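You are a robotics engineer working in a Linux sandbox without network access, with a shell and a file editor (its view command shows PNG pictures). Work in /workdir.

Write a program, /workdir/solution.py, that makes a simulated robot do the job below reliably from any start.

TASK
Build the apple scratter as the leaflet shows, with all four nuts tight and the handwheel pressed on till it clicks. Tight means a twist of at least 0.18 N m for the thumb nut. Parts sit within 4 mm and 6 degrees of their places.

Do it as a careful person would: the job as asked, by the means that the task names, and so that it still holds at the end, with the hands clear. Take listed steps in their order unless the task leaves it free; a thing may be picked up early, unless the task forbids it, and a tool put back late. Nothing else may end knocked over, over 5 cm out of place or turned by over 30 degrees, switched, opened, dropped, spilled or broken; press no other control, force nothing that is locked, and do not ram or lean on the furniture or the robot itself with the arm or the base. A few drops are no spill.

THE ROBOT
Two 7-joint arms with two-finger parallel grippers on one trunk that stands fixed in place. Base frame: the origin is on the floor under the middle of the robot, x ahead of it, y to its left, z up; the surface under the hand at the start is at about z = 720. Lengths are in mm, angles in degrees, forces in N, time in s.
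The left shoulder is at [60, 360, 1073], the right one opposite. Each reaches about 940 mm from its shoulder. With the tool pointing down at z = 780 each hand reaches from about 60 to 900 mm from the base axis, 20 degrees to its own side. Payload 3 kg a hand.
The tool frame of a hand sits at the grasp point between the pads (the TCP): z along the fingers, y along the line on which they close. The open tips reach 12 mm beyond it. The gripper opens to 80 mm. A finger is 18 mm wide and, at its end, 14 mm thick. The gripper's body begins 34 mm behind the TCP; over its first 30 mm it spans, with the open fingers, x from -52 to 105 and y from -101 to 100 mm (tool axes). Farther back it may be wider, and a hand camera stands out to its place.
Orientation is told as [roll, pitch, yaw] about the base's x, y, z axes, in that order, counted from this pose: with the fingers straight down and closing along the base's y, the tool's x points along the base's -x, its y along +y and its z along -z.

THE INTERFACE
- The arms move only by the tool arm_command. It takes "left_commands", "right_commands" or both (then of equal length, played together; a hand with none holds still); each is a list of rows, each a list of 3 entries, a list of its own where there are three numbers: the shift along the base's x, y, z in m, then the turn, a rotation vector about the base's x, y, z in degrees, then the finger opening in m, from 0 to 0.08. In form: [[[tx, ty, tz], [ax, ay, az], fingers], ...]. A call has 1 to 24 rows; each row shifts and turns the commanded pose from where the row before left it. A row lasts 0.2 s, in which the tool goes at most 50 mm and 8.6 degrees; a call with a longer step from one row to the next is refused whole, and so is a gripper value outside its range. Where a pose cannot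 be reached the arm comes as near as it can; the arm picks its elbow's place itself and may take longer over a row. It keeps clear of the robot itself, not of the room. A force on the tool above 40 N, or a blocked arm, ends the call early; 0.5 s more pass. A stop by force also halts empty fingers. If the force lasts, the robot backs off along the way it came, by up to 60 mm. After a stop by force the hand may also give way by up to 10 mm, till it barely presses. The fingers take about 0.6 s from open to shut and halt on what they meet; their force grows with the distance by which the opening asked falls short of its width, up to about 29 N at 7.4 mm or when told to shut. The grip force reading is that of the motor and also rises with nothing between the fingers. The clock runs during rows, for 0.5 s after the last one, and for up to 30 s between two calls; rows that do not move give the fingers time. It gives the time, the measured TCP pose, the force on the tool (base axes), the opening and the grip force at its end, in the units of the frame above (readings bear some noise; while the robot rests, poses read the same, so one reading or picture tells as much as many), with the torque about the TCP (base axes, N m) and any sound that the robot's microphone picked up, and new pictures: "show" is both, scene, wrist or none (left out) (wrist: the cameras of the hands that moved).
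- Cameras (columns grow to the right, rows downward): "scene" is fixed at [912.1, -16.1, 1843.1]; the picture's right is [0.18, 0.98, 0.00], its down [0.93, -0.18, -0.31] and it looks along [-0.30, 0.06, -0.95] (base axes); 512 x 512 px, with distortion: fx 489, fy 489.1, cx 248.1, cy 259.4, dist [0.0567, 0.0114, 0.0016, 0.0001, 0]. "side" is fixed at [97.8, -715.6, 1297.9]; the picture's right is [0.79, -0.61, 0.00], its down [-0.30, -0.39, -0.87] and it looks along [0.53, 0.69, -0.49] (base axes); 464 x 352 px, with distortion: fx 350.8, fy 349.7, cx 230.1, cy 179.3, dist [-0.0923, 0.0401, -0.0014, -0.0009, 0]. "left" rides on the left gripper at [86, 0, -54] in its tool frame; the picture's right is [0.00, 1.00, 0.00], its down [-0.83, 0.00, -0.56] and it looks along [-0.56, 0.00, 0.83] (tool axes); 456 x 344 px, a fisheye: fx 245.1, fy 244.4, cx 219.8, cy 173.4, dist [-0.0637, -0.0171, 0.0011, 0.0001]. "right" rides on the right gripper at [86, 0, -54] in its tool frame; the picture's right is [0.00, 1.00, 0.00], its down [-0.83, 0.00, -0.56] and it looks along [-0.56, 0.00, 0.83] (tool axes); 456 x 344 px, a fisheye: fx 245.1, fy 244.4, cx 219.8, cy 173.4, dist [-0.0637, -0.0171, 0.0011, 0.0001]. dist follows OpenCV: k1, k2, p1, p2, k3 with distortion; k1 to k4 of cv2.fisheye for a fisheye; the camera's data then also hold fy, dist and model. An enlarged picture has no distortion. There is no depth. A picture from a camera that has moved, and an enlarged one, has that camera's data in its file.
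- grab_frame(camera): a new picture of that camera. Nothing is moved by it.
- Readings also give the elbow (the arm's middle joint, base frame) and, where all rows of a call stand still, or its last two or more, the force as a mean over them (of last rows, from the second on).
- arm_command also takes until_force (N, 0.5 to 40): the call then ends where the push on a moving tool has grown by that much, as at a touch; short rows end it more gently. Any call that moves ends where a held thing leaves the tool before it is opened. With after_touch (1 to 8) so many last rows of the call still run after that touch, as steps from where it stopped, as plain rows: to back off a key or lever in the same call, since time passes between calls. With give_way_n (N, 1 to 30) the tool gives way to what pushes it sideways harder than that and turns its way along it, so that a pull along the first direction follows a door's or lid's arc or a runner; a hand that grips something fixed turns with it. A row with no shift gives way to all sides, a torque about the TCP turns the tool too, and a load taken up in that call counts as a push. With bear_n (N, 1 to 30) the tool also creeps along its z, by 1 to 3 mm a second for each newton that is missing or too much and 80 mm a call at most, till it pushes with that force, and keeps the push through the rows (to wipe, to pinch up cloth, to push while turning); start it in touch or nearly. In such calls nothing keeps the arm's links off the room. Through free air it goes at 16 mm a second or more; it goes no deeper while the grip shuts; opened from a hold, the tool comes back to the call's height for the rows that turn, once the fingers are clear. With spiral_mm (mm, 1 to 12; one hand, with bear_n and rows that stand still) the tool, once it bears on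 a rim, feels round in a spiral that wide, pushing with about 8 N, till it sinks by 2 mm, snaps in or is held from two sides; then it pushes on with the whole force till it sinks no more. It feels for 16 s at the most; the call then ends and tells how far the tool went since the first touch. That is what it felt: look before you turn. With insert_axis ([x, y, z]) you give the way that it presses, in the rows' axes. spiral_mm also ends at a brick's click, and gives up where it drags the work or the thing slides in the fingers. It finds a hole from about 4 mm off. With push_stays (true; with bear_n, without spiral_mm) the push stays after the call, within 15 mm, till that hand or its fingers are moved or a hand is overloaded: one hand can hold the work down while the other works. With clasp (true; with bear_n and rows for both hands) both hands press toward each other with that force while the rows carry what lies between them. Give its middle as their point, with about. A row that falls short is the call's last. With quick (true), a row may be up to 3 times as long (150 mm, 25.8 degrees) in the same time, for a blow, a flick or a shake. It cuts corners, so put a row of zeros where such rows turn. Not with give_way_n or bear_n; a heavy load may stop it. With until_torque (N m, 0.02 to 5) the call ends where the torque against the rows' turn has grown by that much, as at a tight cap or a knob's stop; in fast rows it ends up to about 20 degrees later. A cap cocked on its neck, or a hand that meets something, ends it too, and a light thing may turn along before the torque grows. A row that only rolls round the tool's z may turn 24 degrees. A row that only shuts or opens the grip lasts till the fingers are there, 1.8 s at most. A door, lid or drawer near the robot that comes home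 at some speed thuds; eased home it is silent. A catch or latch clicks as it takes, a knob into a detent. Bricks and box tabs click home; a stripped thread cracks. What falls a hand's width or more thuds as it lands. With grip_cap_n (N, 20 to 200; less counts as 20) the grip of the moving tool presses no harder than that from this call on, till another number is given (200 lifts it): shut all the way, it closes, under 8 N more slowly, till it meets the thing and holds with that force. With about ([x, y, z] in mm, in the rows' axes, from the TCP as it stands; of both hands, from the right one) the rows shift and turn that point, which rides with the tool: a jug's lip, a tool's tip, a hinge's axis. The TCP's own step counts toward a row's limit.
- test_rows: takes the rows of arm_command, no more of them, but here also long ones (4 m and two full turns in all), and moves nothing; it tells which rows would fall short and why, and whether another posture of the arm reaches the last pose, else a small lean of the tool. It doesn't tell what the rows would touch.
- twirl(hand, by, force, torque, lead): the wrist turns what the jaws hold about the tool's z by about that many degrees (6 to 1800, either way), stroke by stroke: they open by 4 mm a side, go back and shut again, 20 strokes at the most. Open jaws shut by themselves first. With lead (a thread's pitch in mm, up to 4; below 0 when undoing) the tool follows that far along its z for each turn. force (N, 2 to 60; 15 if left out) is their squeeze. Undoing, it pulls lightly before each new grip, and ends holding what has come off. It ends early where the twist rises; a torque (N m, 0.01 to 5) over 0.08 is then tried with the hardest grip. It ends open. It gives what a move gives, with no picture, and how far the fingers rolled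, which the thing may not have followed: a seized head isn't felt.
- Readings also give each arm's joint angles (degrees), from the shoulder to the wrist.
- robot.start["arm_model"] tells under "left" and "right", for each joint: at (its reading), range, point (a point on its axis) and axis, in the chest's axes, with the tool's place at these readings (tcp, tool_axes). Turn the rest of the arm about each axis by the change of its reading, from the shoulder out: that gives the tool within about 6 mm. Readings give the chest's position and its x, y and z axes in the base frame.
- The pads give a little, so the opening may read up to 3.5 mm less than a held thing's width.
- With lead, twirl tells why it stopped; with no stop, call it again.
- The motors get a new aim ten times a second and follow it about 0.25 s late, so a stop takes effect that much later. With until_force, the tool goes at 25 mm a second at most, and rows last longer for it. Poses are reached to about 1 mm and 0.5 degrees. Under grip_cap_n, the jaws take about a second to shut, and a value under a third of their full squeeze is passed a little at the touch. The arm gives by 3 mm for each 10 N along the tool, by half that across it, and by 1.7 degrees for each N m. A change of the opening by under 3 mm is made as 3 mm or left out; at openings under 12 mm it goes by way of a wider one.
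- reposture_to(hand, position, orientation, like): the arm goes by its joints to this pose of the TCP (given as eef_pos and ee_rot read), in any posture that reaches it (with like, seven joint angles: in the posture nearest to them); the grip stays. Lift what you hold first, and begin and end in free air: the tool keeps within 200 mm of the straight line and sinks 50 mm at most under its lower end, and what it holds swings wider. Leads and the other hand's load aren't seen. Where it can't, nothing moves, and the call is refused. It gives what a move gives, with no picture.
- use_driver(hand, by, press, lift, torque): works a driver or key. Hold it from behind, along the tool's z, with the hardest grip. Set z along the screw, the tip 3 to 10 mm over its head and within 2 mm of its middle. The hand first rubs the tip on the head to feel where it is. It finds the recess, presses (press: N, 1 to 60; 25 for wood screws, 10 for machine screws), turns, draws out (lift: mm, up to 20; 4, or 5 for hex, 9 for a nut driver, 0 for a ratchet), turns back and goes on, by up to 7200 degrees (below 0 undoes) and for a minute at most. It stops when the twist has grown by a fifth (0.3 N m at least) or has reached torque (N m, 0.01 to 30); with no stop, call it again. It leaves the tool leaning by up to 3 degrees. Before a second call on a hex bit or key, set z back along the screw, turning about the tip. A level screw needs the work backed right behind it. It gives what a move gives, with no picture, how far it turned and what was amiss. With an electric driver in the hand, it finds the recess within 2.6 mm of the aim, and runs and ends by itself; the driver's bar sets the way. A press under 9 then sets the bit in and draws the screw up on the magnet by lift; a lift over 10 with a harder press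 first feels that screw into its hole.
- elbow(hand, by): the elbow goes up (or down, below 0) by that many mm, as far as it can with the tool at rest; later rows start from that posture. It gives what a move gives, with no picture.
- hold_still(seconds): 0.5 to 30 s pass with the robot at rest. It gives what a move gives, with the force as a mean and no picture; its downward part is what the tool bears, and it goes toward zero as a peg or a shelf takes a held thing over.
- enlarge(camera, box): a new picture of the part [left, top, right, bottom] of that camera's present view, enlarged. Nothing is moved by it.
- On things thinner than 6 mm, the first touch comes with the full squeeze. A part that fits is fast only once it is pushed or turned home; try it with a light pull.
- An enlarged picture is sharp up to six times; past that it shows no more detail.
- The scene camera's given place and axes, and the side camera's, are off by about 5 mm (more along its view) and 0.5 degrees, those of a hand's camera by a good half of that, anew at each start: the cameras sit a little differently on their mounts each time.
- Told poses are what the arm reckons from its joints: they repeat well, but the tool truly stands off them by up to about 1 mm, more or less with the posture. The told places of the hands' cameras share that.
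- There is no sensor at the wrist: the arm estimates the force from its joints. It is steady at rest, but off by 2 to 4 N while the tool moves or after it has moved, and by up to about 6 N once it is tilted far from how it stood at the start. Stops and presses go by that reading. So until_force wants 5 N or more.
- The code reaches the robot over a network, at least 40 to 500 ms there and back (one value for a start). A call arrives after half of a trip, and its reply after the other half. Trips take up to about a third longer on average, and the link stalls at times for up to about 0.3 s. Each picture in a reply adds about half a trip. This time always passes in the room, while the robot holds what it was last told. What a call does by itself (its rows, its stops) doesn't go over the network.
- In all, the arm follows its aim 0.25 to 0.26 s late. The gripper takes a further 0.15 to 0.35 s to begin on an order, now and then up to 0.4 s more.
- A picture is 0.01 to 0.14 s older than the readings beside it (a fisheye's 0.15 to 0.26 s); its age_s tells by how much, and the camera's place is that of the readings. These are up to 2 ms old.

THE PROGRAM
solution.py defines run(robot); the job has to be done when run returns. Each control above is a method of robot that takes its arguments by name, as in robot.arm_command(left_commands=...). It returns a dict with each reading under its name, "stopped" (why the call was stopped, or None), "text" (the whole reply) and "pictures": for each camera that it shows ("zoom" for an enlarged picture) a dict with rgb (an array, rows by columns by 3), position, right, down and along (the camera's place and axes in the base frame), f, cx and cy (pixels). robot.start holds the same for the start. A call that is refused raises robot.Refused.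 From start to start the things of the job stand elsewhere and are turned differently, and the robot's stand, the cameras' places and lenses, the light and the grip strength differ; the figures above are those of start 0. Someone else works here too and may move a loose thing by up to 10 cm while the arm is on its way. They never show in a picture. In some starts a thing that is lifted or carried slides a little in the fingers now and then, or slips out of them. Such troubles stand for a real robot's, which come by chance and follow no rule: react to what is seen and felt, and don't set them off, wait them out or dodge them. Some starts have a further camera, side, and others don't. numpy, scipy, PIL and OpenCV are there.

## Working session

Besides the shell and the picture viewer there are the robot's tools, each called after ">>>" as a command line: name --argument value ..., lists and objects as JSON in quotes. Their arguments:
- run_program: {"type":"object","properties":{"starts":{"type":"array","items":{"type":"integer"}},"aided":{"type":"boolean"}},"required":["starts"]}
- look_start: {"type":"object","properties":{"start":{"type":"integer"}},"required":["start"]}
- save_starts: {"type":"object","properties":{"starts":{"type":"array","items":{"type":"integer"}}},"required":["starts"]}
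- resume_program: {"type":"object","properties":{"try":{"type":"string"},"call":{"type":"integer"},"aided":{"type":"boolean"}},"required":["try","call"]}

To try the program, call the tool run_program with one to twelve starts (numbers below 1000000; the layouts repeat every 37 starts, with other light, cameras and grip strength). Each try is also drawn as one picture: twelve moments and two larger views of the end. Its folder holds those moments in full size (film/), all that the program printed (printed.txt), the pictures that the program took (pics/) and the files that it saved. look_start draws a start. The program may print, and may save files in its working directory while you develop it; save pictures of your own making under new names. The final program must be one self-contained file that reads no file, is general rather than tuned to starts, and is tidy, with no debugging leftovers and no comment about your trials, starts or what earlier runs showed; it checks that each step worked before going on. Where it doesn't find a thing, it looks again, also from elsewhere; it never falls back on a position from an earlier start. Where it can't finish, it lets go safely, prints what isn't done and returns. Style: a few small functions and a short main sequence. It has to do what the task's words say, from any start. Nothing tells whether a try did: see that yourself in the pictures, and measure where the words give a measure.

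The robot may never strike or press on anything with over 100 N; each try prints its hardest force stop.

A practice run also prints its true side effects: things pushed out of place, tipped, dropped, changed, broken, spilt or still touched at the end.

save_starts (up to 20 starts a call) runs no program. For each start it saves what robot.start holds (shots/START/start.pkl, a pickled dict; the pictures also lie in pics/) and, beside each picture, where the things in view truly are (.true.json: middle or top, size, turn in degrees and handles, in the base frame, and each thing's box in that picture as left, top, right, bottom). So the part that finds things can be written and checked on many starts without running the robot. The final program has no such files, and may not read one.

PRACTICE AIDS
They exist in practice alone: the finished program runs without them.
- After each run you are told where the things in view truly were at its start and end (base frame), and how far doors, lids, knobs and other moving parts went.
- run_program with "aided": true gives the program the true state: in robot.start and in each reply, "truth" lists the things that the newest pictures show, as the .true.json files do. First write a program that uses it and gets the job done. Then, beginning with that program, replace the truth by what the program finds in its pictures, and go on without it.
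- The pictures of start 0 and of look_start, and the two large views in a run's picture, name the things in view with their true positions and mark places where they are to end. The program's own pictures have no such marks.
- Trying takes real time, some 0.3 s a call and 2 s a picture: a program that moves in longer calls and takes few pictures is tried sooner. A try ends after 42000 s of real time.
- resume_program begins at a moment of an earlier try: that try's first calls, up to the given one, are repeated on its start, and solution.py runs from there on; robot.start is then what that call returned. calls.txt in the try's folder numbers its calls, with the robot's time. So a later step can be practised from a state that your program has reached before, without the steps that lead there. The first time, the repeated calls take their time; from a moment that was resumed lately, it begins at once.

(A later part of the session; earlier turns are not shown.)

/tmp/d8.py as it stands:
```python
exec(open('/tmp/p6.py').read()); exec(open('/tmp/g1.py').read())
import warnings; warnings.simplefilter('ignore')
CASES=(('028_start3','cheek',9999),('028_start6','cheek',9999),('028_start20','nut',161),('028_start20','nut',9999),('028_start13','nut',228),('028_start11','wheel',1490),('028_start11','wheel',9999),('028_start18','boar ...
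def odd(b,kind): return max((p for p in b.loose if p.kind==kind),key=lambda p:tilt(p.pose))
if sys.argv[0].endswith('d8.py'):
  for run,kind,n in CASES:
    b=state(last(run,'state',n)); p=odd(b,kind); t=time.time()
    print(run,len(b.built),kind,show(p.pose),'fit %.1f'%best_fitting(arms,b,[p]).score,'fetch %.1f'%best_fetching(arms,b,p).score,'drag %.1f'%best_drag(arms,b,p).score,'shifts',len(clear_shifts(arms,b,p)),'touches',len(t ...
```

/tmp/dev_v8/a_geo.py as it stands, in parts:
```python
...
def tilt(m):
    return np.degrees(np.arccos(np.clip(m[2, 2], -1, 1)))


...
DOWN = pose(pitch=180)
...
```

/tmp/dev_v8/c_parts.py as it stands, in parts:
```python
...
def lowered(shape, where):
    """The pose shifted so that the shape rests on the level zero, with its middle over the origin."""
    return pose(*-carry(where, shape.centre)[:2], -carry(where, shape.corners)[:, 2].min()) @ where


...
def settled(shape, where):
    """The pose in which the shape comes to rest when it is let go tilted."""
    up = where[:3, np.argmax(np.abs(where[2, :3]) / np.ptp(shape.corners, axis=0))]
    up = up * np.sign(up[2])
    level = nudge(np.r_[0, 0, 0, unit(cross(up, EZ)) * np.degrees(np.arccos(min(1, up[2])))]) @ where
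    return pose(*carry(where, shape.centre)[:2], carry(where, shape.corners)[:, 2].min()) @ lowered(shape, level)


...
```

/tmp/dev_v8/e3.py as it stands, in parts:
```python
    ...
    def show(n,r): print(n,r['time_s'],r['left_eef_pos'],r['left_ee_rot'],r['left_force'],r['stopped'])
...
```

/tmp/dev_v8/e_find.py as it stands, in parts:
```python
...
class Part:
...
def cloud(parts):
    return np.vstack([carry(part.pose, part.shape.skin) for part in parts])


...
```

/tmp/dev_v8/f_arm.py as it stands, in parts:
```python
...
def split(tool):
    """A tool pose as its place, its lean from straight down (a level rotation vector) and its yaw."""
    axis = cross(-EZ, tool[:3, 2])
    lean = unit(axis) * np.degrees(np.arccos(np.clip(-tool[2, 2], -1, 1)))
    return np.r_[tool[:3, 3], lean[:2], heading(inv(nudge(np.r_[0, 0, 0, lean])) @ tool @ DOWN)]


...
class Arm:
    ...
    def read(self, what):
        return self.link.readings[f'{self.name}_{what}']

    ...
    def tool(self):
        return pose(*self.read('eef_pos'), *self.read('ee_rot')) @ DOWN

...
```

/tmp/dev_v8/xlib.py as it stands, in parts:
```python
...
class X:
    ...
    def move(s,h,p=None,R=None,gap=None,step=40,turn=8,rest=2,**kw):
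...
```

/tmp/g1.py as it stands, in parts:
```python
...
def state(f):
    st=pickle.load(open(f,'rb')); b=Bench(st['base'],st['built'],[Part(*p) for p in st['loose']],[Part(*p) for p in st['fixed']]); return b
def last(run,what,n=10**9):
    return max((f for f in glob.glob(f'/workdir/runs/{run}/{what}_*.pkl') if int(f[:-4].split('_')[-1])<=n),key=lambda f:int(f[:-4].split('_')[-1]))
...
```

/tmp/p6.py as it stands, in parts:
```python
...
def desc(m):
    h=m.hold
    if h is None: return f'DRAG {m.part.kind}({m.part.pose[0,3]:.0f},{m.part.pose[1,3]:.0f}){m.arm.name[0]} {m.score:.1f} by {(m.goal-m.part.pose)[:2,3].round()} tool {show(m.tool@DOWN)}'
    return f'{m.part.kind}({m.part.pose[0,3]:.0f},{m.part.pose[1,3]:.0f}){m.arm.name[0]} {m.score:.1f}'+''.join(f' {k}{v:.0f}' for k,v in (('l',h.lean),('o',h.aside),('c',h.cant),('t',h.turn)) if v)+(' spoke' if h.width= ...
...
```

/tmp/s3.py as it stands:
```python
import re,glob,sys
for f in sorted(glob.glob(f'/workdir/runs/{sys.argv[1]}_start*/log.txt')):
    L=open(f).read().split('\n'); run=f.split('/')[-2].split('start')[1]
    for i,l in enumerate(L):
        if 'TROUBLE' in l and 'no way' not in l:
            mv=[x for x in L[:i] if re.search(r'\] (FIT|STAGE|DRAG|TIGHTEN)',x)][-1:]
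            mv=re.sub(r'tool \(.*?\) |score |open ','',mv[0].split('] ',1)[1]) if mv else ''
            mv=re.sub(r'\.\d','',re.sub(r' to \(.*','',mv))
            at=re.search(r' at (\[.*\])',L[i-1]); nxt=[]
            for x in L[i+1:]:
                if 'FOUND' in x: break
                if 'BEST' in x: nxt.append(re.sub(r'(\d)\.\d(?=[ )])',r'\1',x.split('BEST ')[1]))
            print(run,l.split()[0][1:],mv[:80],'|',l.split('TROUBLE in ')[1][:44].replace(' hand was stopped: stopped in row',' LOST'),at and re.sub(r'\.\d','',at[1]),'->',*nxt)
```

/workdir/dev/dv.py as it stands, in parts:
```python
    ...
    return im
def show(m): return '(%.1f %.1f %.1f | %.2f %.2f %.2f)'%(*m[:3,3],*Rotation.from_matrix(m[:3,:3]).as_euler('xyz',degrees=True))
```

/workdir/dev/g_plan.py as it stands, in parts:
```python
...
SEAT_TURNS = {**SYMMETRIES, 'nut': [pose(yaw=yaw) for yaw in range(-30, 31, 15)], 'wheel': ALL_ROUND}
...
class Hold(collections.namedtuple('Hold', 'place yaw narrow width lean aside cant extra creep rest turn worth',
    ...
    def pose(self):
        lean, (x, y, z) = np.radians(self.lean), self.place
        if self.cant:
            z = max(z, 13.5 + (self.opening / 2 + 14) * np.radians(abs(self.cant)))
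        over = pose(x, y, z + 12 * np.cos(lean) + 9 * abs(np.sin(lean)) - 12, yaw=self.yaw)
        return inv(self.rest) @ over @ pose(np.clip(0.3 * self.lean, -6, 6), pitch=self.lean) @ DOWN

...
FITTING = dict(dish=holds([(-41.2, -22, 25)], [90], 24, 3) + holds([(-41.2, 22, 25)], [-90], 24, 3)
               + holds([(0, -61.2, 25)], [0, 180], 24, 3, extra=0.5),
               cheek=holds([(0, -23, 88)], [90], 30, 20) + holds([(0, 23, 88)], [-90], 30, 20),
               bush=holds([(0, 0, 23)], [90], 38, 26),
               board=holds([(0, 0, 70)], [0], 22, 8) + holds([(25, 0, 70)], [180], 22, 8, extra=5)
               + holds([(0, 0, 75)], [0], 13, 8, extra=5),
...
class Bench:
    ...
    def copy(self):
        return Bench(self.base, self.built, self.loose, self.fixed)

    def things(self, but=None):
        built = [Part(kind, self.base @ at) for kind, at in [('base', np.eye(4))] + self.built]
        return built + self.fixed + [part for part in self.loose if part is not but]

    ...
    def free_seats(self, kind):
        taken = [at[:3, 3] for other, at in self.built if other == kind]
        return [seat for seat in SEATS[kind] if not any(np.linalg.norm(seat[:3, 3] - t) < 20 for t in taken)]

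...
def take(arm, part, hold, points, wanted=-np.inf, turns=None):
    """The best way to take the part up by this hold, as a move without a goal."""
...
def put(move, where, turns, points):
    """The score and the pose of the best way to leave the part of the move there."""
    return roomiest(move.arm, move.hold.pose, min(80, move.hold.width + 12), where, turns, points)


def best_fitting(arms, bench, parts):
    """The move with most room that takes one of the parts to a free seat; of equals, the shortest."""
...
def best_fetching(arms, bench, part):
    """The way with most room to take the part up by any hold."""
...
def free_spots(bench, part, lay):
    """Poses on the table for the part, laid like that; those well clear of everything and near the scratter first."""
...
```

```bash
cd /workdir; grep -n "FIT\|STAGE\|DRAG\|TROUBLE\|BEST\|SLIP" runs/035_start202/log.txt | cut -c1-200 | sed -n 1,200p | awk 'NR>22' | head -70
```

```text
116:[560 1226s] FIT bush right score 3.6 from (419.0 -263.4 720.9 | -0.0 0.0 116.2) tool (419.0 -263.4 743.9 | -0.0 -0.0 26.2) open 38 l0 o0 c0 t0 to (593.7 51.4 813.7 | 0.0 0.0 -83.2)
129:[599 1328s] FIT board left score 6.7 from (599.3 260.3 727.6 | 0.0 -0.0 0.2) tool (599.3 260.3 797.6 | 0.0 -0.0 0.2) open 22 l0 o0 c0 t0 to (638.3 -3.9 779.3 | 0.0 0.0 -83.1)
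142:[642 1412s] FIT board left score 6.6 from (599.8 299.7 727.8 | -0.0 -0.0 -0.0) tool (599.8 299.7 797.8 | -0.0 -0.0 -0.0) open 22 l0 o0 c0 t0 to (562.5 -13.3 778.5 | 0.0 0.0 -83.0)
145:[654 1438s] SLIP board 20 (570.1 51.3 862.8 | -0.1 0.2 -65.9)
146:[655 1440s] TROUBLE in carry_out harness slip
150:[693 1510s] BEST board (570.4 22.4 824.6 | 2.4 45.4 -78.6) m=0.86/1.60
152:[693 1510s] FIT board left score 7.0 from (570.4 22.4 824.6 | 2.4 45.4 -78.6) tool (573.9 -9.8 891.4 | 2.4 45.4 -78.6) open 22 l0 o0 c0 t0 to (563.1 -12.8 779.3 | 0.0 0.0 96.9)
165:[729 1586s] FIT drum left score 10.1 from (791.0 224.9 757.6 | -0.0 0.0 -90.0) tool (791.0 121.9 757.6 | -0.0 0.0 -90.0) open 30 l0 o0 c0 t0 to (600.5 -8.5 832.1 | -10.0 0.0 -83.0)
168:[742 1613s] SLIP drum 8 (772.0 199.0 852.1 | -1.2 -7.0 -88.6)
169:[743 1615s] TROUBLE in carry_out harness slip
172:[782 1684s] BEST drum (704.3 216.6 748.4 | 0.0 0.0 -134.8) m=0.73/1.85
174:[782 1684s] STAGE drum left score 6.5 from (704.3 216.6 748.4 | 0.0 0.0 -134.8) tool (726.1 238.6 755.7 | -0.0 20.0 45.2) open 72 l20 o0 c0 t0 to (451.3 411.3 747.0 | 0.0 0.0 -135.0)
180:[806 1757s] FIT drum left score 4.4 from (445.7 416.7 747.0 | 0.0 0.0 -135.7) tool (372.0 344.7 747.0 | -20.0 0.0 -135.7) open 30 l0 o0 c0 t0 to (600.8 -8.1 832.1 | -10.0 0.0 -83.1)
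192:[850 1846s] FIT rail left score 4.9 from (340.4 -200.3 719.9 | -0.0 -0.0 -179.9) tool (340.3 -144.3 734.9 | -0.0 0.0 -89.9) open 32 l0 o0 c0 t0 to (607.4 -67.6 839.8 | 0.0 0.0 -83.0)
205:[892 1926s] FIT rail right score 3.7 from (632.7 -205.5 719.5 | 0.0 0.0 90.3) tool (576.7 -205.8 734.5 | -0.0 0.0 0.3) open 32 l0 o0 c0 t0 to (593.5 51.2 839.5 | 0.0 0.0 -83.0)
208:[910 1966s] SLIP rail 17 (584.1 -126.4 904.5 | -0.1 0.0 -86.7)
209:[911 1968s] TROUBLE in carry_out harness slip
212:[949 2036s] BEST rail (656.0 -140.8 730.3 | -97.5 -90.0 0.0) m=0.89/1.38
214:[949 2036s] STAGE rail right score 11.3 from (656.0 -140.8 730.3 | -97.5 -90.0 0.0) tool (713.0 -137.2 737.6 | 0.0 -20.0 172.5) open 34 l-20 o0 c0 t90 to (691.0 -200.0 815.0 | 90.0 -0.0 -90.0)
219:[972 2090s] STAGE rail right score 9.1 from (690.9 -199.3 815.0 | 90.0 -0.0 -89.8) tool (679.9 -199.4 898.0 | -0.0 -0.0 0.2) open 34 l0 o0 c0 t0 to (549.0 -200.0 815.0 | 90.0 0.0 90.0)
224:[997 2141s] STAGE rail left score 9.9 from (548.9 -200.1 814.9 | 90.0 0.0 89.9) tool (559.9 -200.1 897.9 | -0.0 0.0 -0.1) open 34 l0 o0 c0 t0 to (532.2 -207.8 815.0 | 90.0 -0.0 135.0)
230:[1024 2195s] STAGE rail left score 9.9 from (532.5 -207.9 814.9 | 90.0 -0.0 134.4) tool (540.4 -200.2 897.9 | -0.0 0.0 -135.6) open 34 l0 o0 c0 t0 to (532.2 -207.8 815.0 | 90.0 -0.0 135.0)
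235:[1048 2241s] STAGE rail left score 10.0 from (531.7 -207.0 814.8 | 90.0 0.0 134.6) tool (539.5 -199.3 897.8 | 0.0 -0.0 -135.4) open 34 l0 o0 c0 t0 to (532.2 -207.8 815.0 | 90.0 -0.0 135.0)
240:[1069 2278s] STAGE rail left score 9.6 from (531.4 -209.4 814.8 | 90.0 0.0 134.6) tool (539.2 -201.7 897.8 | 0.0 -0.0 -135.4) open 34 l0 o0 c0 t0 to (532.2 -207.8 815.0 | 90.0 -0.0 135.0)
245:[1090 2315s] STAGE rail left score 9.9 from (533.4 -207.8 814.8 | 90.0 0.0 134.1) tool (541.3 -200.1 897.8 | 0.0 -0.0 -135.9) open 34 l0 o0 c0 t0 to (532.2 -207.8 815.0 | 90.0 -0.0 135.0)
250:[1111 2352s] STAGE rail left score 9.8 from (532.0 -208.3 814.8 | 90.0 0.0 134.9) tool (539.8 -200.5 897.8 | 0.0 -0.0 -135.1) open 34 l0 o0 c0 t0 to (532.2 -207.8 815.0 | 90.0 -0.0 135.0)
255:[1131 2386s] STAGE rail left score 10.0 from (531.4 -207.0 814.8 | 90.0 0.0 133.7) tool (539.4 -199.4 897.8 | 0.0 -0.0 -136.3) open 34 l0 o0 c0 t0 to (532.2 -207.8 815.0 | 90.0 -0.0 135.0)
260:[1150 2419s] STAGE rail left score 10.0 from (532.8 -206.8 814.8 | 90.0 0.0 134.4) tool (540.7 -199.1 897.8 | 0.0 -0.0 -135.6) open 34 l0 o0 c0 t0 to (532.2 -207.8 815.0 | 90.0 -0.0 135.0)
265:[1169 2452s] STAGE rail left score 9.8 from (532.1 -208.2 814.8 | 90.0 0.0 134.6) tool (539.9 -200.5 897.8 | 0.0 -0.0 -135.4) open 34 l0 o0 c0 t0 to (532.2 -207.8 815.0 | 90.0 -0.0 135.0)
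270:[1189 2486s] STAGE rail left score 10.0 from (532.3 -206.9 814.8 | 90.0 0.0 134.1) tool (540.2 -199.3 897.8 | 0.0 -0.0 -135.9) open 34 l0 o0 c0 t0 to (532.2 -207.8 815.0 | 90.0 -0.0 135.0)
275:[1209 2521s] STAGE rail left score 10.0 from (532.1 -206.8 814.8 | 90.0 0.0 134.2) tool (540.0 -199.2 897.8 | 0.0 -0.0 -135.8) open 34 l0 o0 c0 t0 to (532.2 -207.8 815.0 | 90.0 -0.0 135.0)
280:[1228 2554s] STAGE rail left score 9.9 from (533.1 -207.5 814.8 | 90.0 0.0 134.5) tool (540.9 -199.8 897.8 | 0.0 -0.0 -135.5) open 34 l0 o0 c0 t0 to (532.2 -207.8 815.0 | 90.0 -0.0 135.0)
285:[1248 2588s] STAGE rail left score 10.0 from (531.5 -207.3 814.8 | 90.0 0.0 134.4) tool (539.4 -199.6 897.8 | 0.0 -0.0 -135.6) open 34 l0 o0 c0 t0 to (532.2 -207.8 815.0 | 90.0 -0.0 135.0)
290:[1267 2621s] STAGE rail left score 9.8 from (532.6 -208.0 814.8 | 90.0 0.0 134.0) tool (540.5 -200.4 897.8 | 0.0 -0.0 -136.0) open 34 l0 o0 c0 t0 to (532.2 -207.8 815.0 | 90.0 -0.0 135.0)
295:[1288 2658s] STAGE rail left score 9.9 from (531.8 -207.9 814.8 | 90.0 0.0 134.7) tool (539.6 -200.1 897.8 | 0.0 -0.0 -135.3) open 34 l0 o0 c0 t0 to (532.2 -207.8 815.0 | 90.0 -0.0 135.0)
300:[1310 2700s] STAGE rail left score 10.1 from (531.5 -206.4 814.8 | 90.0 0.0 134.1) tool (539.4 -198.8 897.8 | 0.0 -0.0 -135.9) open 34 l0 o0 c0 t0 to (532.2 -207.8 815.0 | 90.0 -0.0 135.0)
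305:[1329 2732s] STAGE rail left score 9.8 from (531.3 -208.2 814.8 | 90.0 0.0 135.2) tool (539.0 -200.4 897.8 | 0.0 -0.0 -134.8) open 34 l0 o0 c0 t0 to (532.2 -207.8 815.0 | 90.0 -0.0 135.0)
310:[1349 2766s] STAGE rail left score 10.1 from (530.8 -206.4 814.8 | 90.0 0.0 134.0) tool (538.7 -198.7 897.8 | 0.0 -0.0 -136.0) open 34 l0 o0 c0 t0 to (532.2 -207.8 815.0 | 90.0 -0.0 135.0)
313:[1358 2781s] TROUBLE in pick the rail has slid too far in the fingers
318:[1393 2847s] STAGE rail left score 10.2 from (530.8 -205.8 814.6 | 90.0 0.0 133.6) tool (538.8 -198.2 897.6 | 0.0 -0.0 -136.4) open 34 l0 o0 c0 t0 to (532.2 -207.8 815.0 | 90.0 -0.0 135.0)
323:[1416 2894s] STAGE rail left score 9.9 from (532.1 -207.5 814.8 | 90.0 0.0 134.5) tool (539.9 -199.8 897.8 | 0.0 -0.0 -135.5) open 34 l0 o0 c0 t0 to (532.2 -207.8 815.0 | 90.0 -0.0 135.0)
328:[1436 2930s] STAGE rail left score 9.7 from (532.0 -208.9 814.8 | 90.0 0.0 134.7) tool (539.9 -201.1 897.8 | 0.0 -0.0 -135.3) open 34 l0 o0 c0 t0 to (532.2 -207.8 815.0 | 90.0 -0.0 135.0)
333:[1455 2962s] STAGE rail left score 10.0 from (532.2 -206.8 814.8 | 90.0 0.0 133.7) tool (540.1 -199.2 897.8 | 0.0 -0.0 -136.3) open 34 l0 o0 c0 t0 to (532.2 -207.8 815.0 | 90.0 -0.0 135.0)
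338:[1473 2992s] STAGE rail left score 10.1 from (530.8 -206.4 814.8 | 90.0 0.0 134.1) tool (538.7 -198.8 897.8 | 0.0 -0.0 -135.9) open 34 l0 o0 c0 t0 to (532.2 -207.8 815.0 | 90.0 -0.0 135.0)
343:[1491 3022s] STAGE rail left score 9.9 from (532.8 -207.5 814.8 | 90.0 0.0 133.9) tool (540.7 -199.9 897.8 | 0.0 -0.0 -136.1) open 34 l0 o0 c0 t0 to (532.2 -207.8 815.0 | 90.0 -0.0 135.0)
348:[1514 3064s] STAGE rail left score 9.9 from (532.0 -207.7 814.8 | 90.0 0.0 133.6) tool (539.9 -200.1 897.8 | 0.0 -0.0 -136.4) open 34 l0 o0 c0 t0 to (532.2 -207.8 815.0 | 90.0 -0.0 135.0)
353:[1535 3101s] STAGE rail left score 9.8 from (531.9 -208.2 814.8 | 90.0 0.0 134.2) tool (539.8 -200.6 897.8 | 0.0 -0.0 -135.8) open 34 l0 o0 c0 t0 to (532.2 -207.8 815.0 | 90.0 -0.0 135.0)
358:[1553 3131s] STAGE rail left score 10.0 from (533.7 -207.1 814.8 | 90.0 0.0 134.1) tool (541.6 -199.5 897.8 | 0.0 -0.0 -135.9) open 34 l0 o0 c0 t0 to (532.2 -207.8 815.0 | 90.0 -0.0 135.0)
361:[1563 3149s] TROUBLE in pick the rail has slid too far in the fingers
366:[1598 3209s] STAGE rail left score 10.1 from (533.9 -206.4 814.6 | 90.0 0.0 134.7) tool (541.8 -198.6 897.6 | 0.0 -0.0 -135.3) open 34 l0 o0 c0 t0 to (532.2 -207.8 815.0 | 90.0 -0.0 135.0)
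371:[1624 3259s] STAGE rail left score 10.0 from (531.4 -207.0 814.8 | 90.0 0.0 134.4) tool (539.3 -199.3 897.8 | 0.0 -0.0 -135.6) open 34 l0 o0 c0 t0 to (532.2 -207.8 815.0 | 90.0 -0.0 135.0)
376:[1642 3290s] STAGE rail left score 9.9 from (531.7 -207.6 814.8 | 90.0 0.0 134.2) tool (539.5 -199.9 897.8 | 0.0 -0.0 -135.8) open 34 l0 o0 c0 t0 to (532.2 -207.8 815.0 | 90.0 -0.0 135.0)
381:[1662 3325s] STAGE rail left score 10.1 from (531.9 -206.6 814.8 | 90.0 0.0 134.3) tool (539.7 -199.0 897.8 | 0.0 -0.0 -135.7) open 34 l0 o0 c0 t0 to (532.2 -207.8 815.0 | 90.0 -0.0 135.0)
386:[1680 3356s] STAGE rail left score 10.0 from (532.2 -207.3 814.8 | 90.0 0.0 134.2) tool (540.1 -199.6 897.8 | 0.0 -0.0 -135.8) open 34 l0 o0 c0 t0 to (532.2 -207.8 815.0 | 90.0 -0.0 135.0)
391:[1698 3386s] STAGE rail left score 10.0 from (532.6 -207.2 814.8 | 90.0 0.0 134.0) tool (540.5 -199.6 897.8 | 0.0 -0.0 -136.0) open 34 l0 o0 c0 t0 to (532.2 -207.8 815.0 | 90.0 -0.0 135.0)
396:[1721 3428s] STAGE rail left score 9.8 from (532.6 -208.2 814.8 | 90.0 0.0 133.8) tool (540.5 -200.6 897.8 | 0.0 -0.0 -136.2) open 34 l0 o0 c0 t0 to (532.2 -207.8 815.0 | 90.0 -0.0 135.0)
401:[1740 3460s] STAGE rail left score 10.0 from (532.3 -207.1 814.9 | 90.0 0.0 134.6) tool (540.2 -199.4 897.9 | 0.0 -0.0 -135.4) open 34 l0 o0 c0 t0 to (532.2 -207.8 815.0 | 90.0 -0.0 135.0)
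406:[1760 3495s] STAGE rail left score 10.1 from (531.7 -206.4 814.8 | 90.0 0.0 134.0) tool (539.6 -198.8 897.8 | 0.0 -0.0 -136.0) open 34 l0 o0 c0 t0 to (532.2 -207.8 815.0 | 90.0 -0.0 135.0)
411:[1778 3525s] STAGE rail left score 9.8 from (532.6 -208.0 814.8 | 90.0 0.0 134.5) tool (540.4 -200.3 897.8 | 0.0 -0.0 -135.5) open 34 l0 o0 c0 t0 to (532.2 -207.8 815.0 | 90.0 -0.0 135.0)
416:[1797 3559s] STAGE rail left score 9.8 from (533.3 -208.0 814.9 | 90.0 0.0 134.3) tool (541.2 -200.4 897.9 | 0.0 -0.0 -135.7) open 34 l0 o0 c0 t0 to (532.2 -207.8 815.0 | 90.0 -0.0 135.0)
421:[1816 3592s] STAGE rail left score 9.9 from (532.8 -207.5 814.8 | 90.0 0.0 134.2) tool (540.6 -199.9 897.8 | 0.0 -0.0 -135.8) open 34 l0 o0 c0 t0 to (532.2 -207.8 815.0 | 90.0 -0.0 135.0)
424:[1825 3606s] TROUBLE in pick the rail has slid too far in the fingers
429:[1860 3666s] STAGE rail left score 9.9 from (533.1 -207.5 814.5 | 90.0 0.0 134.0) tool (541.0 -199.9 897.5 | 0.0 -0.0 -136.0) open 34 l0 o0 c0 t0 to (532.2 -207.8 815.0 | 90.0 -0.0 135.0)
434:[1884 3712s] STAGE rail left score 9.9 from (532.8 -207.5 814.8 | 90.0 0.0 134.9) tool (540.6 -199.8 897.8 | 0.0 -0.0 -135.1) open 34 l0 o0 c0 t0 to (532.2 -207.8 815.0 | 90.0 -0.0 135.0)
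439:[1904 3747s] STAGE rail left score 10.0 from (532.1 -207.3 814.8 | 90.0 0.0 134.0) tool (540.0 -199.6 897.8 | 0.0 -0.0 -136.0) open 34 l0 o0 c0 t0 to (532.2 -207.8 815.0 | 90.0 -0.0 135.0)
444:[1925 3785s] STAGE rail left score 9.9 from (532.1 -207.8 814.8 | 90.0 0.0 133.8) tool (540.1 -200.2 897.8 | 0.0 -0.0 -136.2) open 34 l0 o0 c0 t0 to (532.2 -207.8 815.0 | 90.0 -0.0 135.0)
449:[1943 3816s] STAGE rail left score 9.8 from (531.9 -207.9 814.8 | 90.0 0.0 133.9) tool (539.9 -200.3 897.8 | 0.0 -0.0 -136.1) open 34 l0 o0 c0 t0 to (532.2 -207.8 815.0 | 90.0 -0.0 135.0)
454:[1961 3847s] STAGE rail left score 9.8 from (533.5 -208.4 814.9 | 90.0 0.0 134.0) tool (541.4 -200.7 897.9 | 0.0 -0.0 -136.0) open 34 l0 o0 c0 t0 to (532.2 -207.8 815.0 | 90.0 -0.0 135.0)
459:[1980 3879s] STAGE rail left score 9.9 from (531.3 -207.7 814.8 | 90.0 0.0 134.3) tool (539.2 -200.0 897.8 | 0.0 -0.0 -135.7) open 34 l0 o0 c0 t0 to (532.2 -207.8 815.0 | 90.0 -0.0 135.0)
464:[1999 3913s] STAGE rail left score 9.9 from (532.1 -207.7 814.8 | 90.0 0.0 134.2) tool (540.0 -200.0 897.8 | 0.0 -0.0 -135.8) open 34 l0 o0 c0 t0 to (532.2 -207.8 815.0 | 90.0 -0.0 135.0)
```

```bash
cd /workdir; cat > /tmp/r1.py <<'EOF'
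exec(open('/tmp/d8.py').read().split("CASES=")[0])
def odd(b,kind): return max((p for p in b.loose if p.kind==kind),key=lambda p:tilt(p.pose))
b=state(last('035_start202','state',1024)); p=odd(b,'rail'); print(show(b.base),show(p.pose),[(q.kind,*map(int,q.pose[:2,3])) for q in b.things(p)][10:])
points=cloud(b.things(but=p))
for arm in arms:
  for hold in FITTING['rail']:
    m=take(arm,p,hold,points); print(arm.name,hold.yaw,'take %.1f'%m.score,show(m.tool@DOWN),'put',[round(put(m,b.base@s,SEAT_TURNS['rail'],points)[0],1) for s in b.free_seats('rail')])
later=b; move=best_fetching(arms,b,p); print(desc(move))
then=b.copy(); then.loose.remove(p); hold=move.hold; n=0
for spot in itertools.islice(free_spots(b,p,lowered(p.shape,pose(pitch=hold.turn)@hold.rest)),240):
    s,goal=put(move,spot,[np.eye(4)],points); n+=1
    if s>0:
        f=best_fitting(arms,then,[Part('rail',settled(p.shape,goal))]).score
        if f>-3: print(n,show(goal),'%.1f %.1f'%(s,f))
EOF
python3 /tmp/r1.py | head -40
```

```text
(600.7 -7.9 719.5 | 0.00 0.00 -83.13) (532.5 -207.9 814.9 | 90.00 -0.00 134.42) [('leaflet', 898, 19), ('rack', 599, 260), ('rack', 599, 299), ('cradle', 790, 224), ('hopper', 690, -374), ('nut', 518, -357), ('nut', 785, -246), ('nut', 380, 0), ('wheel', 378, 181), ('nut', 437, -177)]
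left 90 take -12.7 (543.2 -197.4 870.9 | 89.59 90.00 134.01) put [np.float64(4.9)]
left -90 take -19.8 (543.2 -197.4 870.9 | -89.59 -90.00 -45.99) put [np.float64(4.9)]
right 90 take -21.2 (543.2 -197.4 870.9 | 89.59 90.00 134.01) put [np.float64(4.9)]
right -90 take -28.5 (543.2 -197.4 870.9 | -89.59 -90.00 -45.99) put [np.float64(4.9)]
rail(533,-208)l 9.9
4 (567.8 -212.2 815.0 | 90.00 -0.00 -45.00) 6.5 0.2
5 (552.2 -192.2 815.0 | 90.00 0.00 45.00) 9.7 4.9
7 (332.2 -92.2 815.0 | 90.00 0.00 45.00) 7.9 4.9
19 (351.0 -120.0 815.0 | 90.00 0.00 -90.00) 8.2 4.9
25 (332.2 -212.2 815.0 | 90.00 0.00 45.00) 6.4 4.9
26 (340.0 -209.0 815.0 | 90.00 0.00 0.00) 1.3 4.9
27 (551.0 140.0 815.0 | 90.00 0.00 -90.00) 8.0 4.9
33 (329.0 -240.0 815.0 | 90.00 0.00 90.00) 3.2 4.9
40 (440.0 351.0 815.0 | 90.00 0.00 0.00) 7.0 4.9
43 (512.2 152.2 815.0 | 90.00 -0.00 135.00) 7.7 4.9
45 (420.0 329.0 815.0 | 90.00 0.00 180.00) 7.1 4.9
47 (427.8 347.8 815.0 | 90.00 -0.00 -45.00) 7.1 4.9
48 (407.8 332.2 815.0 | 90.00 0.00 -135.00) 7.1 4.9
55 (409.0 360.0 815.0 | 90.00 0.00 90.00) 6.9 4.9
56 (412.2 352.2 815.0 | 90.00 -0.00 135.00) 7.0 4.9
58 (347.8 -127.8 815.0 | 90.00 0.00 -135.00) 8.2 2.6
60 (631.0 160.0 815.0 | 90.00 0.00 -90.00) 8.6 4.7
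67 (727.8 392.2 815.0 | 90.00 0.00 -135.00) 9.4 4.9
71 (487.8 407.8 815.0 | 90.00 -0.00 -45.00) 7.2 4.9
72 (340.0 -131.0 815.0 | 90.00 0.00 180.00) 8.3 4.9
73 (580.0 149.0 815.0 | 90.00 0.00 180.00) 8.2 4.9
75 (607.8 412.2 815.0 | 90.00 0.00 -135.00) 8.1 4.9
77 (607.8 427.8 815.0 | 90.00 -0.00 -45.00) 8.1 4.1
78 (467.8 392.2 815.0 | 90.00 0.00 -135.00) 7.2 4.9
82 (687.8 427.8 815.0 | 90.00 -0.00 -45.00) 8.9 3.6
85 (700.0 409.0 815.0 | 90.00 0.00 180.00) 9.1 4.6
86 (500.0 431.0 815.0 | 90.00 0.00 0.00) 7.3 3.8
88 (720.0 431.0 815.0 | 90.00 0.00 0.00) 9.3 3.3
93 (469.0 420.0 815.0 | 90.00 0.00 90.00) 7.1 0.3
94 (472.2 412.2 815.0 | 90.00 -0.00 135.00) 7.2 4.9
95 (480.0 409.0 815.0 | 90.00 0.00 180.00) 7.2 4.6
98 (500.0 149.0 815.0 | 90.00 0.00 180.00) 7.6 4.9
99 (600.0 451.0 815.0 | 90.00 0.00 0.00) 8.0 4.9
111 (400.0 411.0 815.0 | 90.00 0.00 0.00) 7.0 4.9
```

```bash
cd /workdir; grep -n "FIT\|STAGE\|DRAG\|TROUBLE\|BEST\|SLIP" runs/035_start200/log.txt | cut -c1-200 | grep -v "no way" | sed -n 1,60p | grep -n "cheek\|SLIP" | cut -c1-190| head -40;  python3 -c "
import cv2,numpy as np
fs=['runs/035_start200/best_663.jpg','runs/035_start200/best_989.jpg','runs/035_start210/best_207.jpg','runs/035_start210/best_673.jpg','runs/035_start211/best_707.jpg','runs/035_start211/best_1074.jpg']
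ims=[cv2.imread(f) for f in fs]; print([None if i is None else i.shape for i in ims])
cv2.imwrite('/tmp/m.jpg',np.vstack([i for i in ims if i is not None]))"
```

```text
7:29:[174 450s] SLIP nut 19 (731.9 -59.2 904.4 | 18.0 -20.9 -159.8)
10:36:[213 527s] STAGE cheek left score 10.9 from (645.7 254.1 719.7 | -0.0 0.0 89.7) tool (674.7 254.0 810.0 | 0.0 -20.0 179.7) open 30 l-20 o0 c0 t0 to (360.0 460.0 720.0 | 0.0 0.0 180.0)
12:46:[257 658s] SLIP bush 19 (495.7 201.5 792.8 | 1.0 -4.6 14.0)
26:103:[540 1342s] SLIP dish 3 (519.4 428.2 765.8 | 0.1 -0.0 -84.9)
30:122:[614 1489s] FIT cheek left score 7.8 from (655.4 198.2 719.7 | 0.0 0.0 -94.8) tool (678.4 196.3 807.7 | -0.0 0.0 175.2) open 30 l0 o0 c0 t0 to (688.7 145.6 740.4 | 0.0 0.0 77.8)
31:126:[625 1513s] SLIP cheek 9 (654.8 198.4 896.5 | -0.2 0.0 -95.1)
33:130:[663 1596s] BEST cheek (672.7 203.8 730.2 | -89.9 -90.0 0.0) m=0.61/0.96
34:132:[663 1596s] DRAG cheek left score 5.5 from (672.7 203.8 730.2 | -89.9 -90.0 0.0) tool (697.6 245.7 751.7 | 0.0 -0.0 -105.0) to (704.5 172.0 730.2 | -89.9 -90.0 0.0)
35:135:[668 1638s] TROUBLE in drag the fingertips do not get at the cheek
36:138:[706 1730s] BEST cheek (672.9 203.8 729.9 | -89.9 -90.0 0.0) m=0.62/0.96
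37:140:[706 1730s] DRAG cheek left score 5.5 from (672.9 203.8 729.9 | -89.9 -90.0 0.0) tool (664.8 242.7 751.4 | 0.0 -0.0 90.0) to (704.7 171.9 729.9 | -89.9 -90.0 0.0)
38:142:[714 1777s] TROUBLE in drag the cheek is not where it was
39:145:[756 1864s] BEST cheek (672.7 203.8 730.1 | -90.0 -90.0 0.0) m=0.61/0.96
40:147:[756 1864s] DRAG cheek left score 5.4 from (672.7 203.8 730.1 | -90.0 -90.0 0.0) tool (692.9 248.6 753.5 | -0.0 15.0 -30.0) to (704.5 172.0 730.1 | -90.0 -90.0 0.0)
41:150:[764 1910s] TROUBLE in drag the fingertips do not get at the cheek
42:153:[806 1997s] BEST cheek (673.1 203.4 729.5 | -89.9 -90.0 0.0) m=0.61/0.96
43:155:[806 1997s] DRAG cheek left score 5.4 from (673.1 203.4 729.5 | -89.9 -90.0 0.0) tool (694.0 249.3 752.9 | 0.0 15.0 -45.0) to (704.9 171.6 729.5 | -89.9 -90.0 0.0)
44:158:[813 2042s] TROUBLE in drag the fingertips do not get at the cheek
45:161:[852 2122s] BEST cheek (672.7 203.9 730.1 | -90.0 -90.0 0.0) m=0.61/0.96
46:163:[852 2122s] DRAG cheek left score 5.3 from (672.7 203.9 730.1 | -90.0 -90.0 0.0) tool (694.9 250.7 753.5 | 0.0 15.0 -60.0) to (704.5 172.0 730.1 | -90.0 -90.0 0.0)
47:165:[857 2162s] TROUBLE in drag the cheek is not where it was
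48:168:[897 2261s] BEST cheek (672.6 203.8 730.0 | -90.0 -90.0 0.0) m=0.61/0.96
49:170:[897 2261s] DRAG cheek left score 5.3 from (672.6 203.8 730.0 | -90.0 -90.0 0.0) tool (715.2 205.1 754.4 | 0.0 30.0 75.0) to (704.5 172.0 730.0 | -90.0 -90.0 0.0)
50:175:[908 2320s] FIT cheek left score 4.3 from (359.6 460.3 719.9 | 0.0 0.0 -180.0) tool (359.6 483.3 807.9 | 0.0 -0.0 -90.0) open 30 l0 o0 c0 t0 to (688.8 146.2 740.6 | 0.0 0.0 77.9)
51:191:[989 2521s] BEST cheek (702.1 179.2 730.4 | -94.5 -90.0 0.0) m=0.79/1.24
52:196:[1028 2640s] BEST cheek (702.0 179.0 730.3 | -94.5 -90.0 0.0) m=0.80/1.24
53:201:[1067 2759s] BEST cheek (701.9 179.0 730.4 | -94.5 -90.0 0.0) m=0.80/1.23
54:206:[1107 2870s] BEST cheek (702.1 179.2 730.2 | -94.4 -90.0 0.0) m=0.80/1.28
55:211:[1148 2984s] BEST cheek (702.0 178.9 730.3 | -94.5 -90.0 0.0) m=0.80/1.25
56:216:[1187 3108s] BEST cheek (702.2 179.2 730.3 | -94.4 -90.0 0.0) m=0.80/1.23
57:221:[1227 3231s] BEST cheek (702.2 178.8 730.3 | -94.5 -90.0 0.0) m=0.80/1.22
58:226:[1267 3356s] BEST cheek (702.2 179.1 730.2 | -94.5 -90.0 0.0) m=0.82/1.26
59:231:[1306 3469s] BEST cheek (702.0 179.3 730.3 | -94.4 -90.0 0.0) m=0.79/1.22
60:236:[1342 3590s] BEST cheek (702.0 178.9 730.3 | -94.4 -90.0 0.0) m=0.79/1.22
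[(340, 1020, 3), (340, 1020, 3), (340, 1020, 3), (340, 1020, 3), (340, 1020, 3), (340, 1020, 3)]
```

View /tmp/m.jpg

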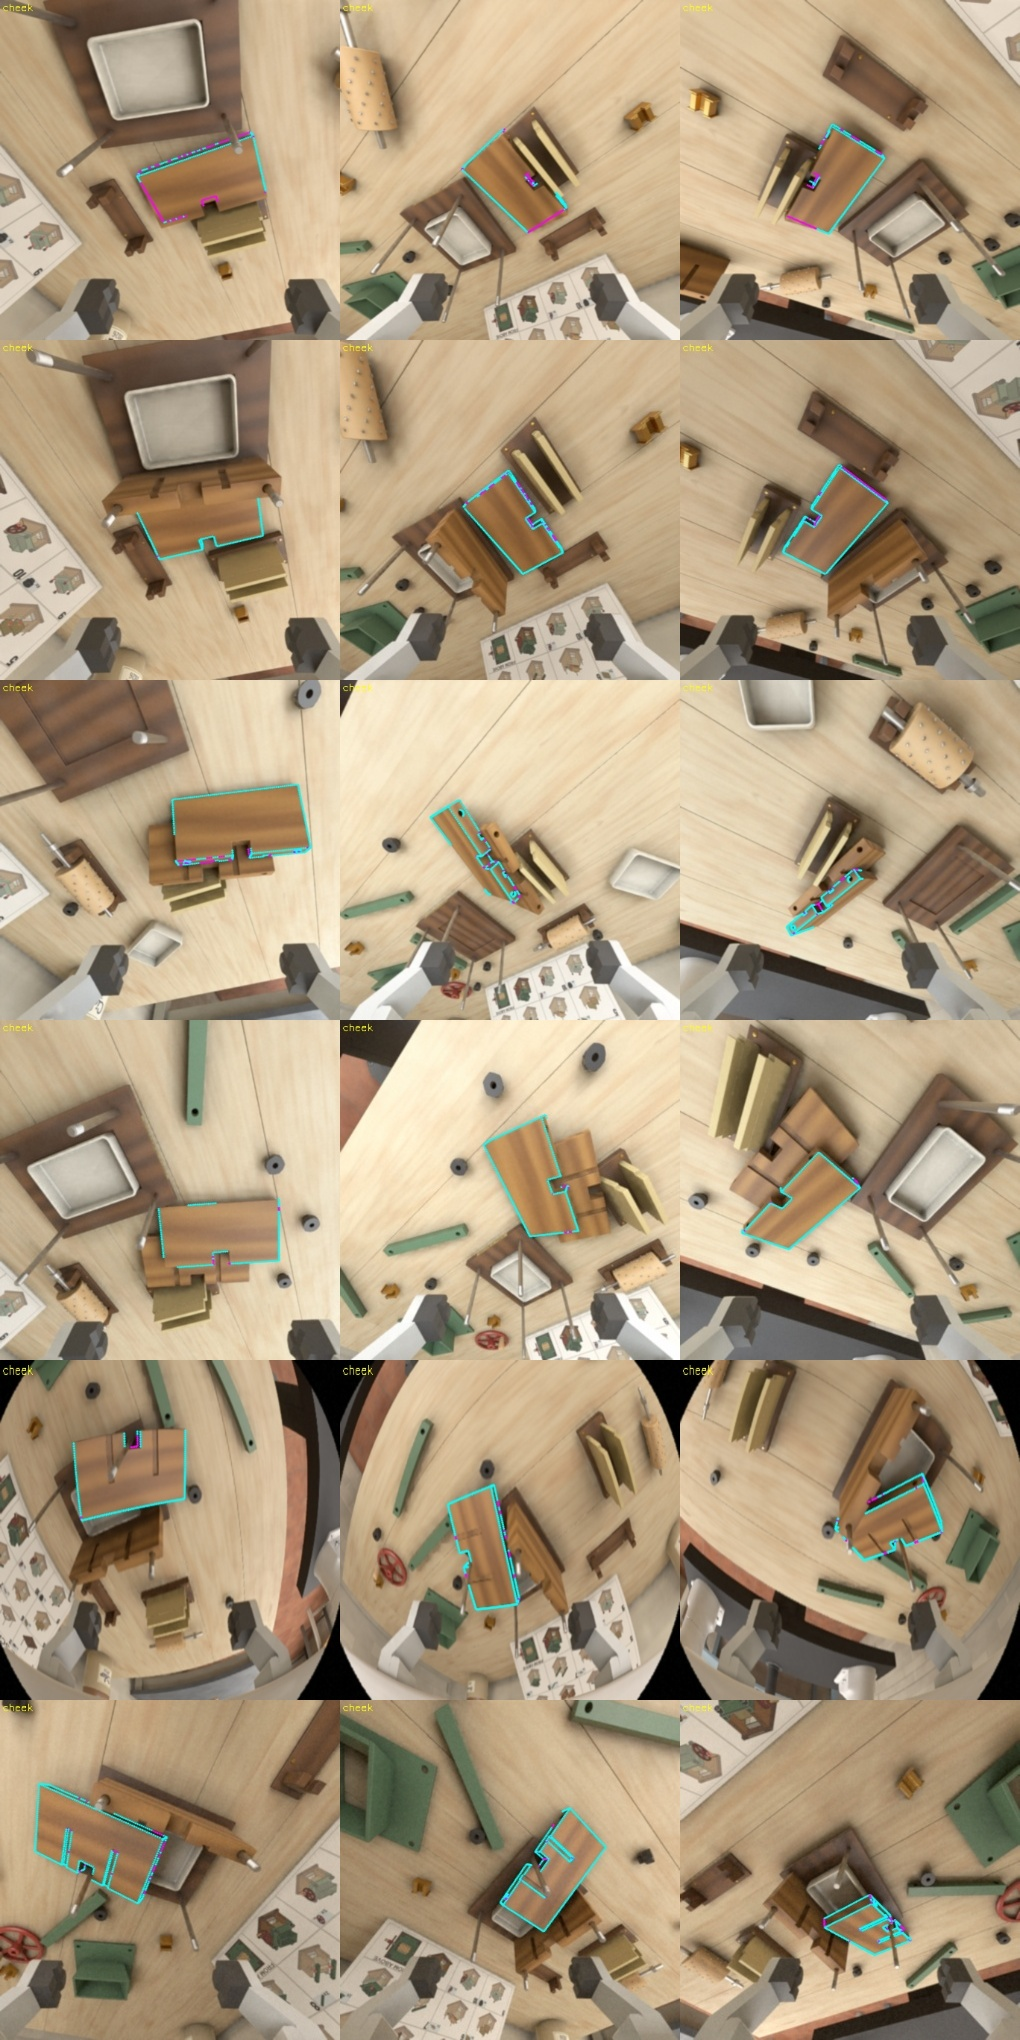

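```bash
cd /workdir; ls -d runs/0*_start* | sed 's/_start.*//' | uniq -c | tr '\n' ' '; echo; for r in 022 025 026 027 028 029 030; do python3 /tmp/s3.py $r | grep "FIT cheek\|STAGE cheek" | sed "s/^/$r /" | grep "stopped\|slid\|turned\|not in the f" | cut -c1-230; done; grep -l "SLIP" runs/0*/log.txt | sed 's/_start.*//' | uniq -c
```

```text
      1 runs/003       1 runs/004       1 runs/005       1 runs/006       1 runs/007       1 runs/008       1 runs/009       1 runs/010       1 runs/011       1 runs/012       1 runs/013       1 runs/014       1 runs/015       1 runs/016       4 runs/017      12 runs/018       1 runs/019       2 runs/020       1 runs/021      12 runs/022       8 runs/023       1 runs/024       2 runs/025      12 runs/026      12 runs/027      12 runs/028      12 runs/029      12 runs/030       6 runs/031       4 runs/032       1 runs/033       1 runs/034      12 runs/035 
022 57 76 STAGE cheek left 11 from (555 188 719 | 0 0 -92) 30 | travel the left hand was stopped: stopped in [340, -10, 855] ->
026 85 87 STAGE cheek left 10 from (603 148 719 | -0 0 -92) 30 l20 o0 c0 t0 | travel the left hand was stopped: stopped in [430, 243, 856] -> cheek (797 200 815 | -90 -0 -0) m=0.29/1.41 cheek (420 212 720 | 0 0 -31) m=0.87/1.55
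028 0 423 FIT cheek left 5 from (571 237 720 | 0 0 89) 30 l0 o0 c0 t0 | pick the cheek has turned in the fingers None -> cheek (573 237 720 | -0 0 89) m=0.86/1.69
028 0 426 FIT cheek left 5 from (571 237 720 | 0 0 89) 30 l0 o0 c0 t0 | lay_down the cheek has turned in the fingers None -> cheek (573 237 720 | -0 0 89) m=0.86/1.69
028 13 508 FIT cheek left 6 from (581 232 720 | 0 0 -92) 30 l0 o0 c0 t0 | travel the left hand was stopped: stopped in [614, 210, 994] -> cheek (578 218 721 | 0 -0 -86) m=0.87/1.85
028 18 1662 FIT cheek right 7 from (440 89 815 | -90 0 179) 30 l0 o0 c0 t0 | lay_down the right hand was stopped: stopped [439, -65, 858] -> cheek (441 90 815 | 90 -0 -0) m=0.83/1.75 nut (622 168 840 | 0 -67 82) m=0.00/1.04 nut (5
028 26 306 FIT cheek right 8 from (594 85 719 | 0 0 -96) 30 l0 o0 c0 t0 | travel the right hand was stopped: stopped i [656, 60, 992] -> cheek (668 66 719 | 0 0 -97) m=0.83/1.78
028 5 406 FIT cheek left 8 from (415 325 814 | 90 -0 -134) 30 l0 o0 c0 t0 | travel the left hand was stopped: stopped in [409, 435, 881] -> cheek (431 410 730 | 56 -90 0) m=0.88/1.26
028 5 497 FIT cheek left 8 from (414 323 814 | 90 -0 -134) 30 l0 o0 c0 t0 | travel the left hand was stopped: stopped in [383, 529, 838] -> cheek (426 512 720 | -0 -0 117) m=0.83/1.54
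028 6 381 FIT cheek left 4 from (520 -218 720 | 0 0 -90) 30 l0 o0 c0 t0 | pick the cheek has turned in the fingers None -> cheek (521 -217 720 | 0 -0 -90) m=0.82/1.72
028 6 384 FIT cheek left 4 from (520 -218 720 | 0 0 -90) 30 l0 o0 c0 t0 | lay_down the cheek has turned in the fingers None -> cheek (521 -217 720 | 0 -0 -90) m=0.82/1.72
029 109 267 FIT cheek right 8 from (576 152 719 | -0 -0 100) 30 l0 o0 c0 t0 | pick the right hand was stopped: stopped in  [598, 156, 833] -> cheek (577 152 720 | -0 0 100) m=0.80/1.67
030 119 636 FIT cheek right 8 from (577 64 719 | 0 0 -79) 30 l0 o0 c0 t0 | pick the cheek has slid too far in the finge None ->
030 120 166 FIT cheek left 6 from (593 241 720 | 0 -0 -94) 30 l0 o0 c0 t0 | pick the left hand was stopped: stopped in r [613, 239, 833] -> cheek (592 242 720 | 0 0 -94) m=0.86/1.89
     12 runs/027
     12 runs/028
     12 runs/035
```

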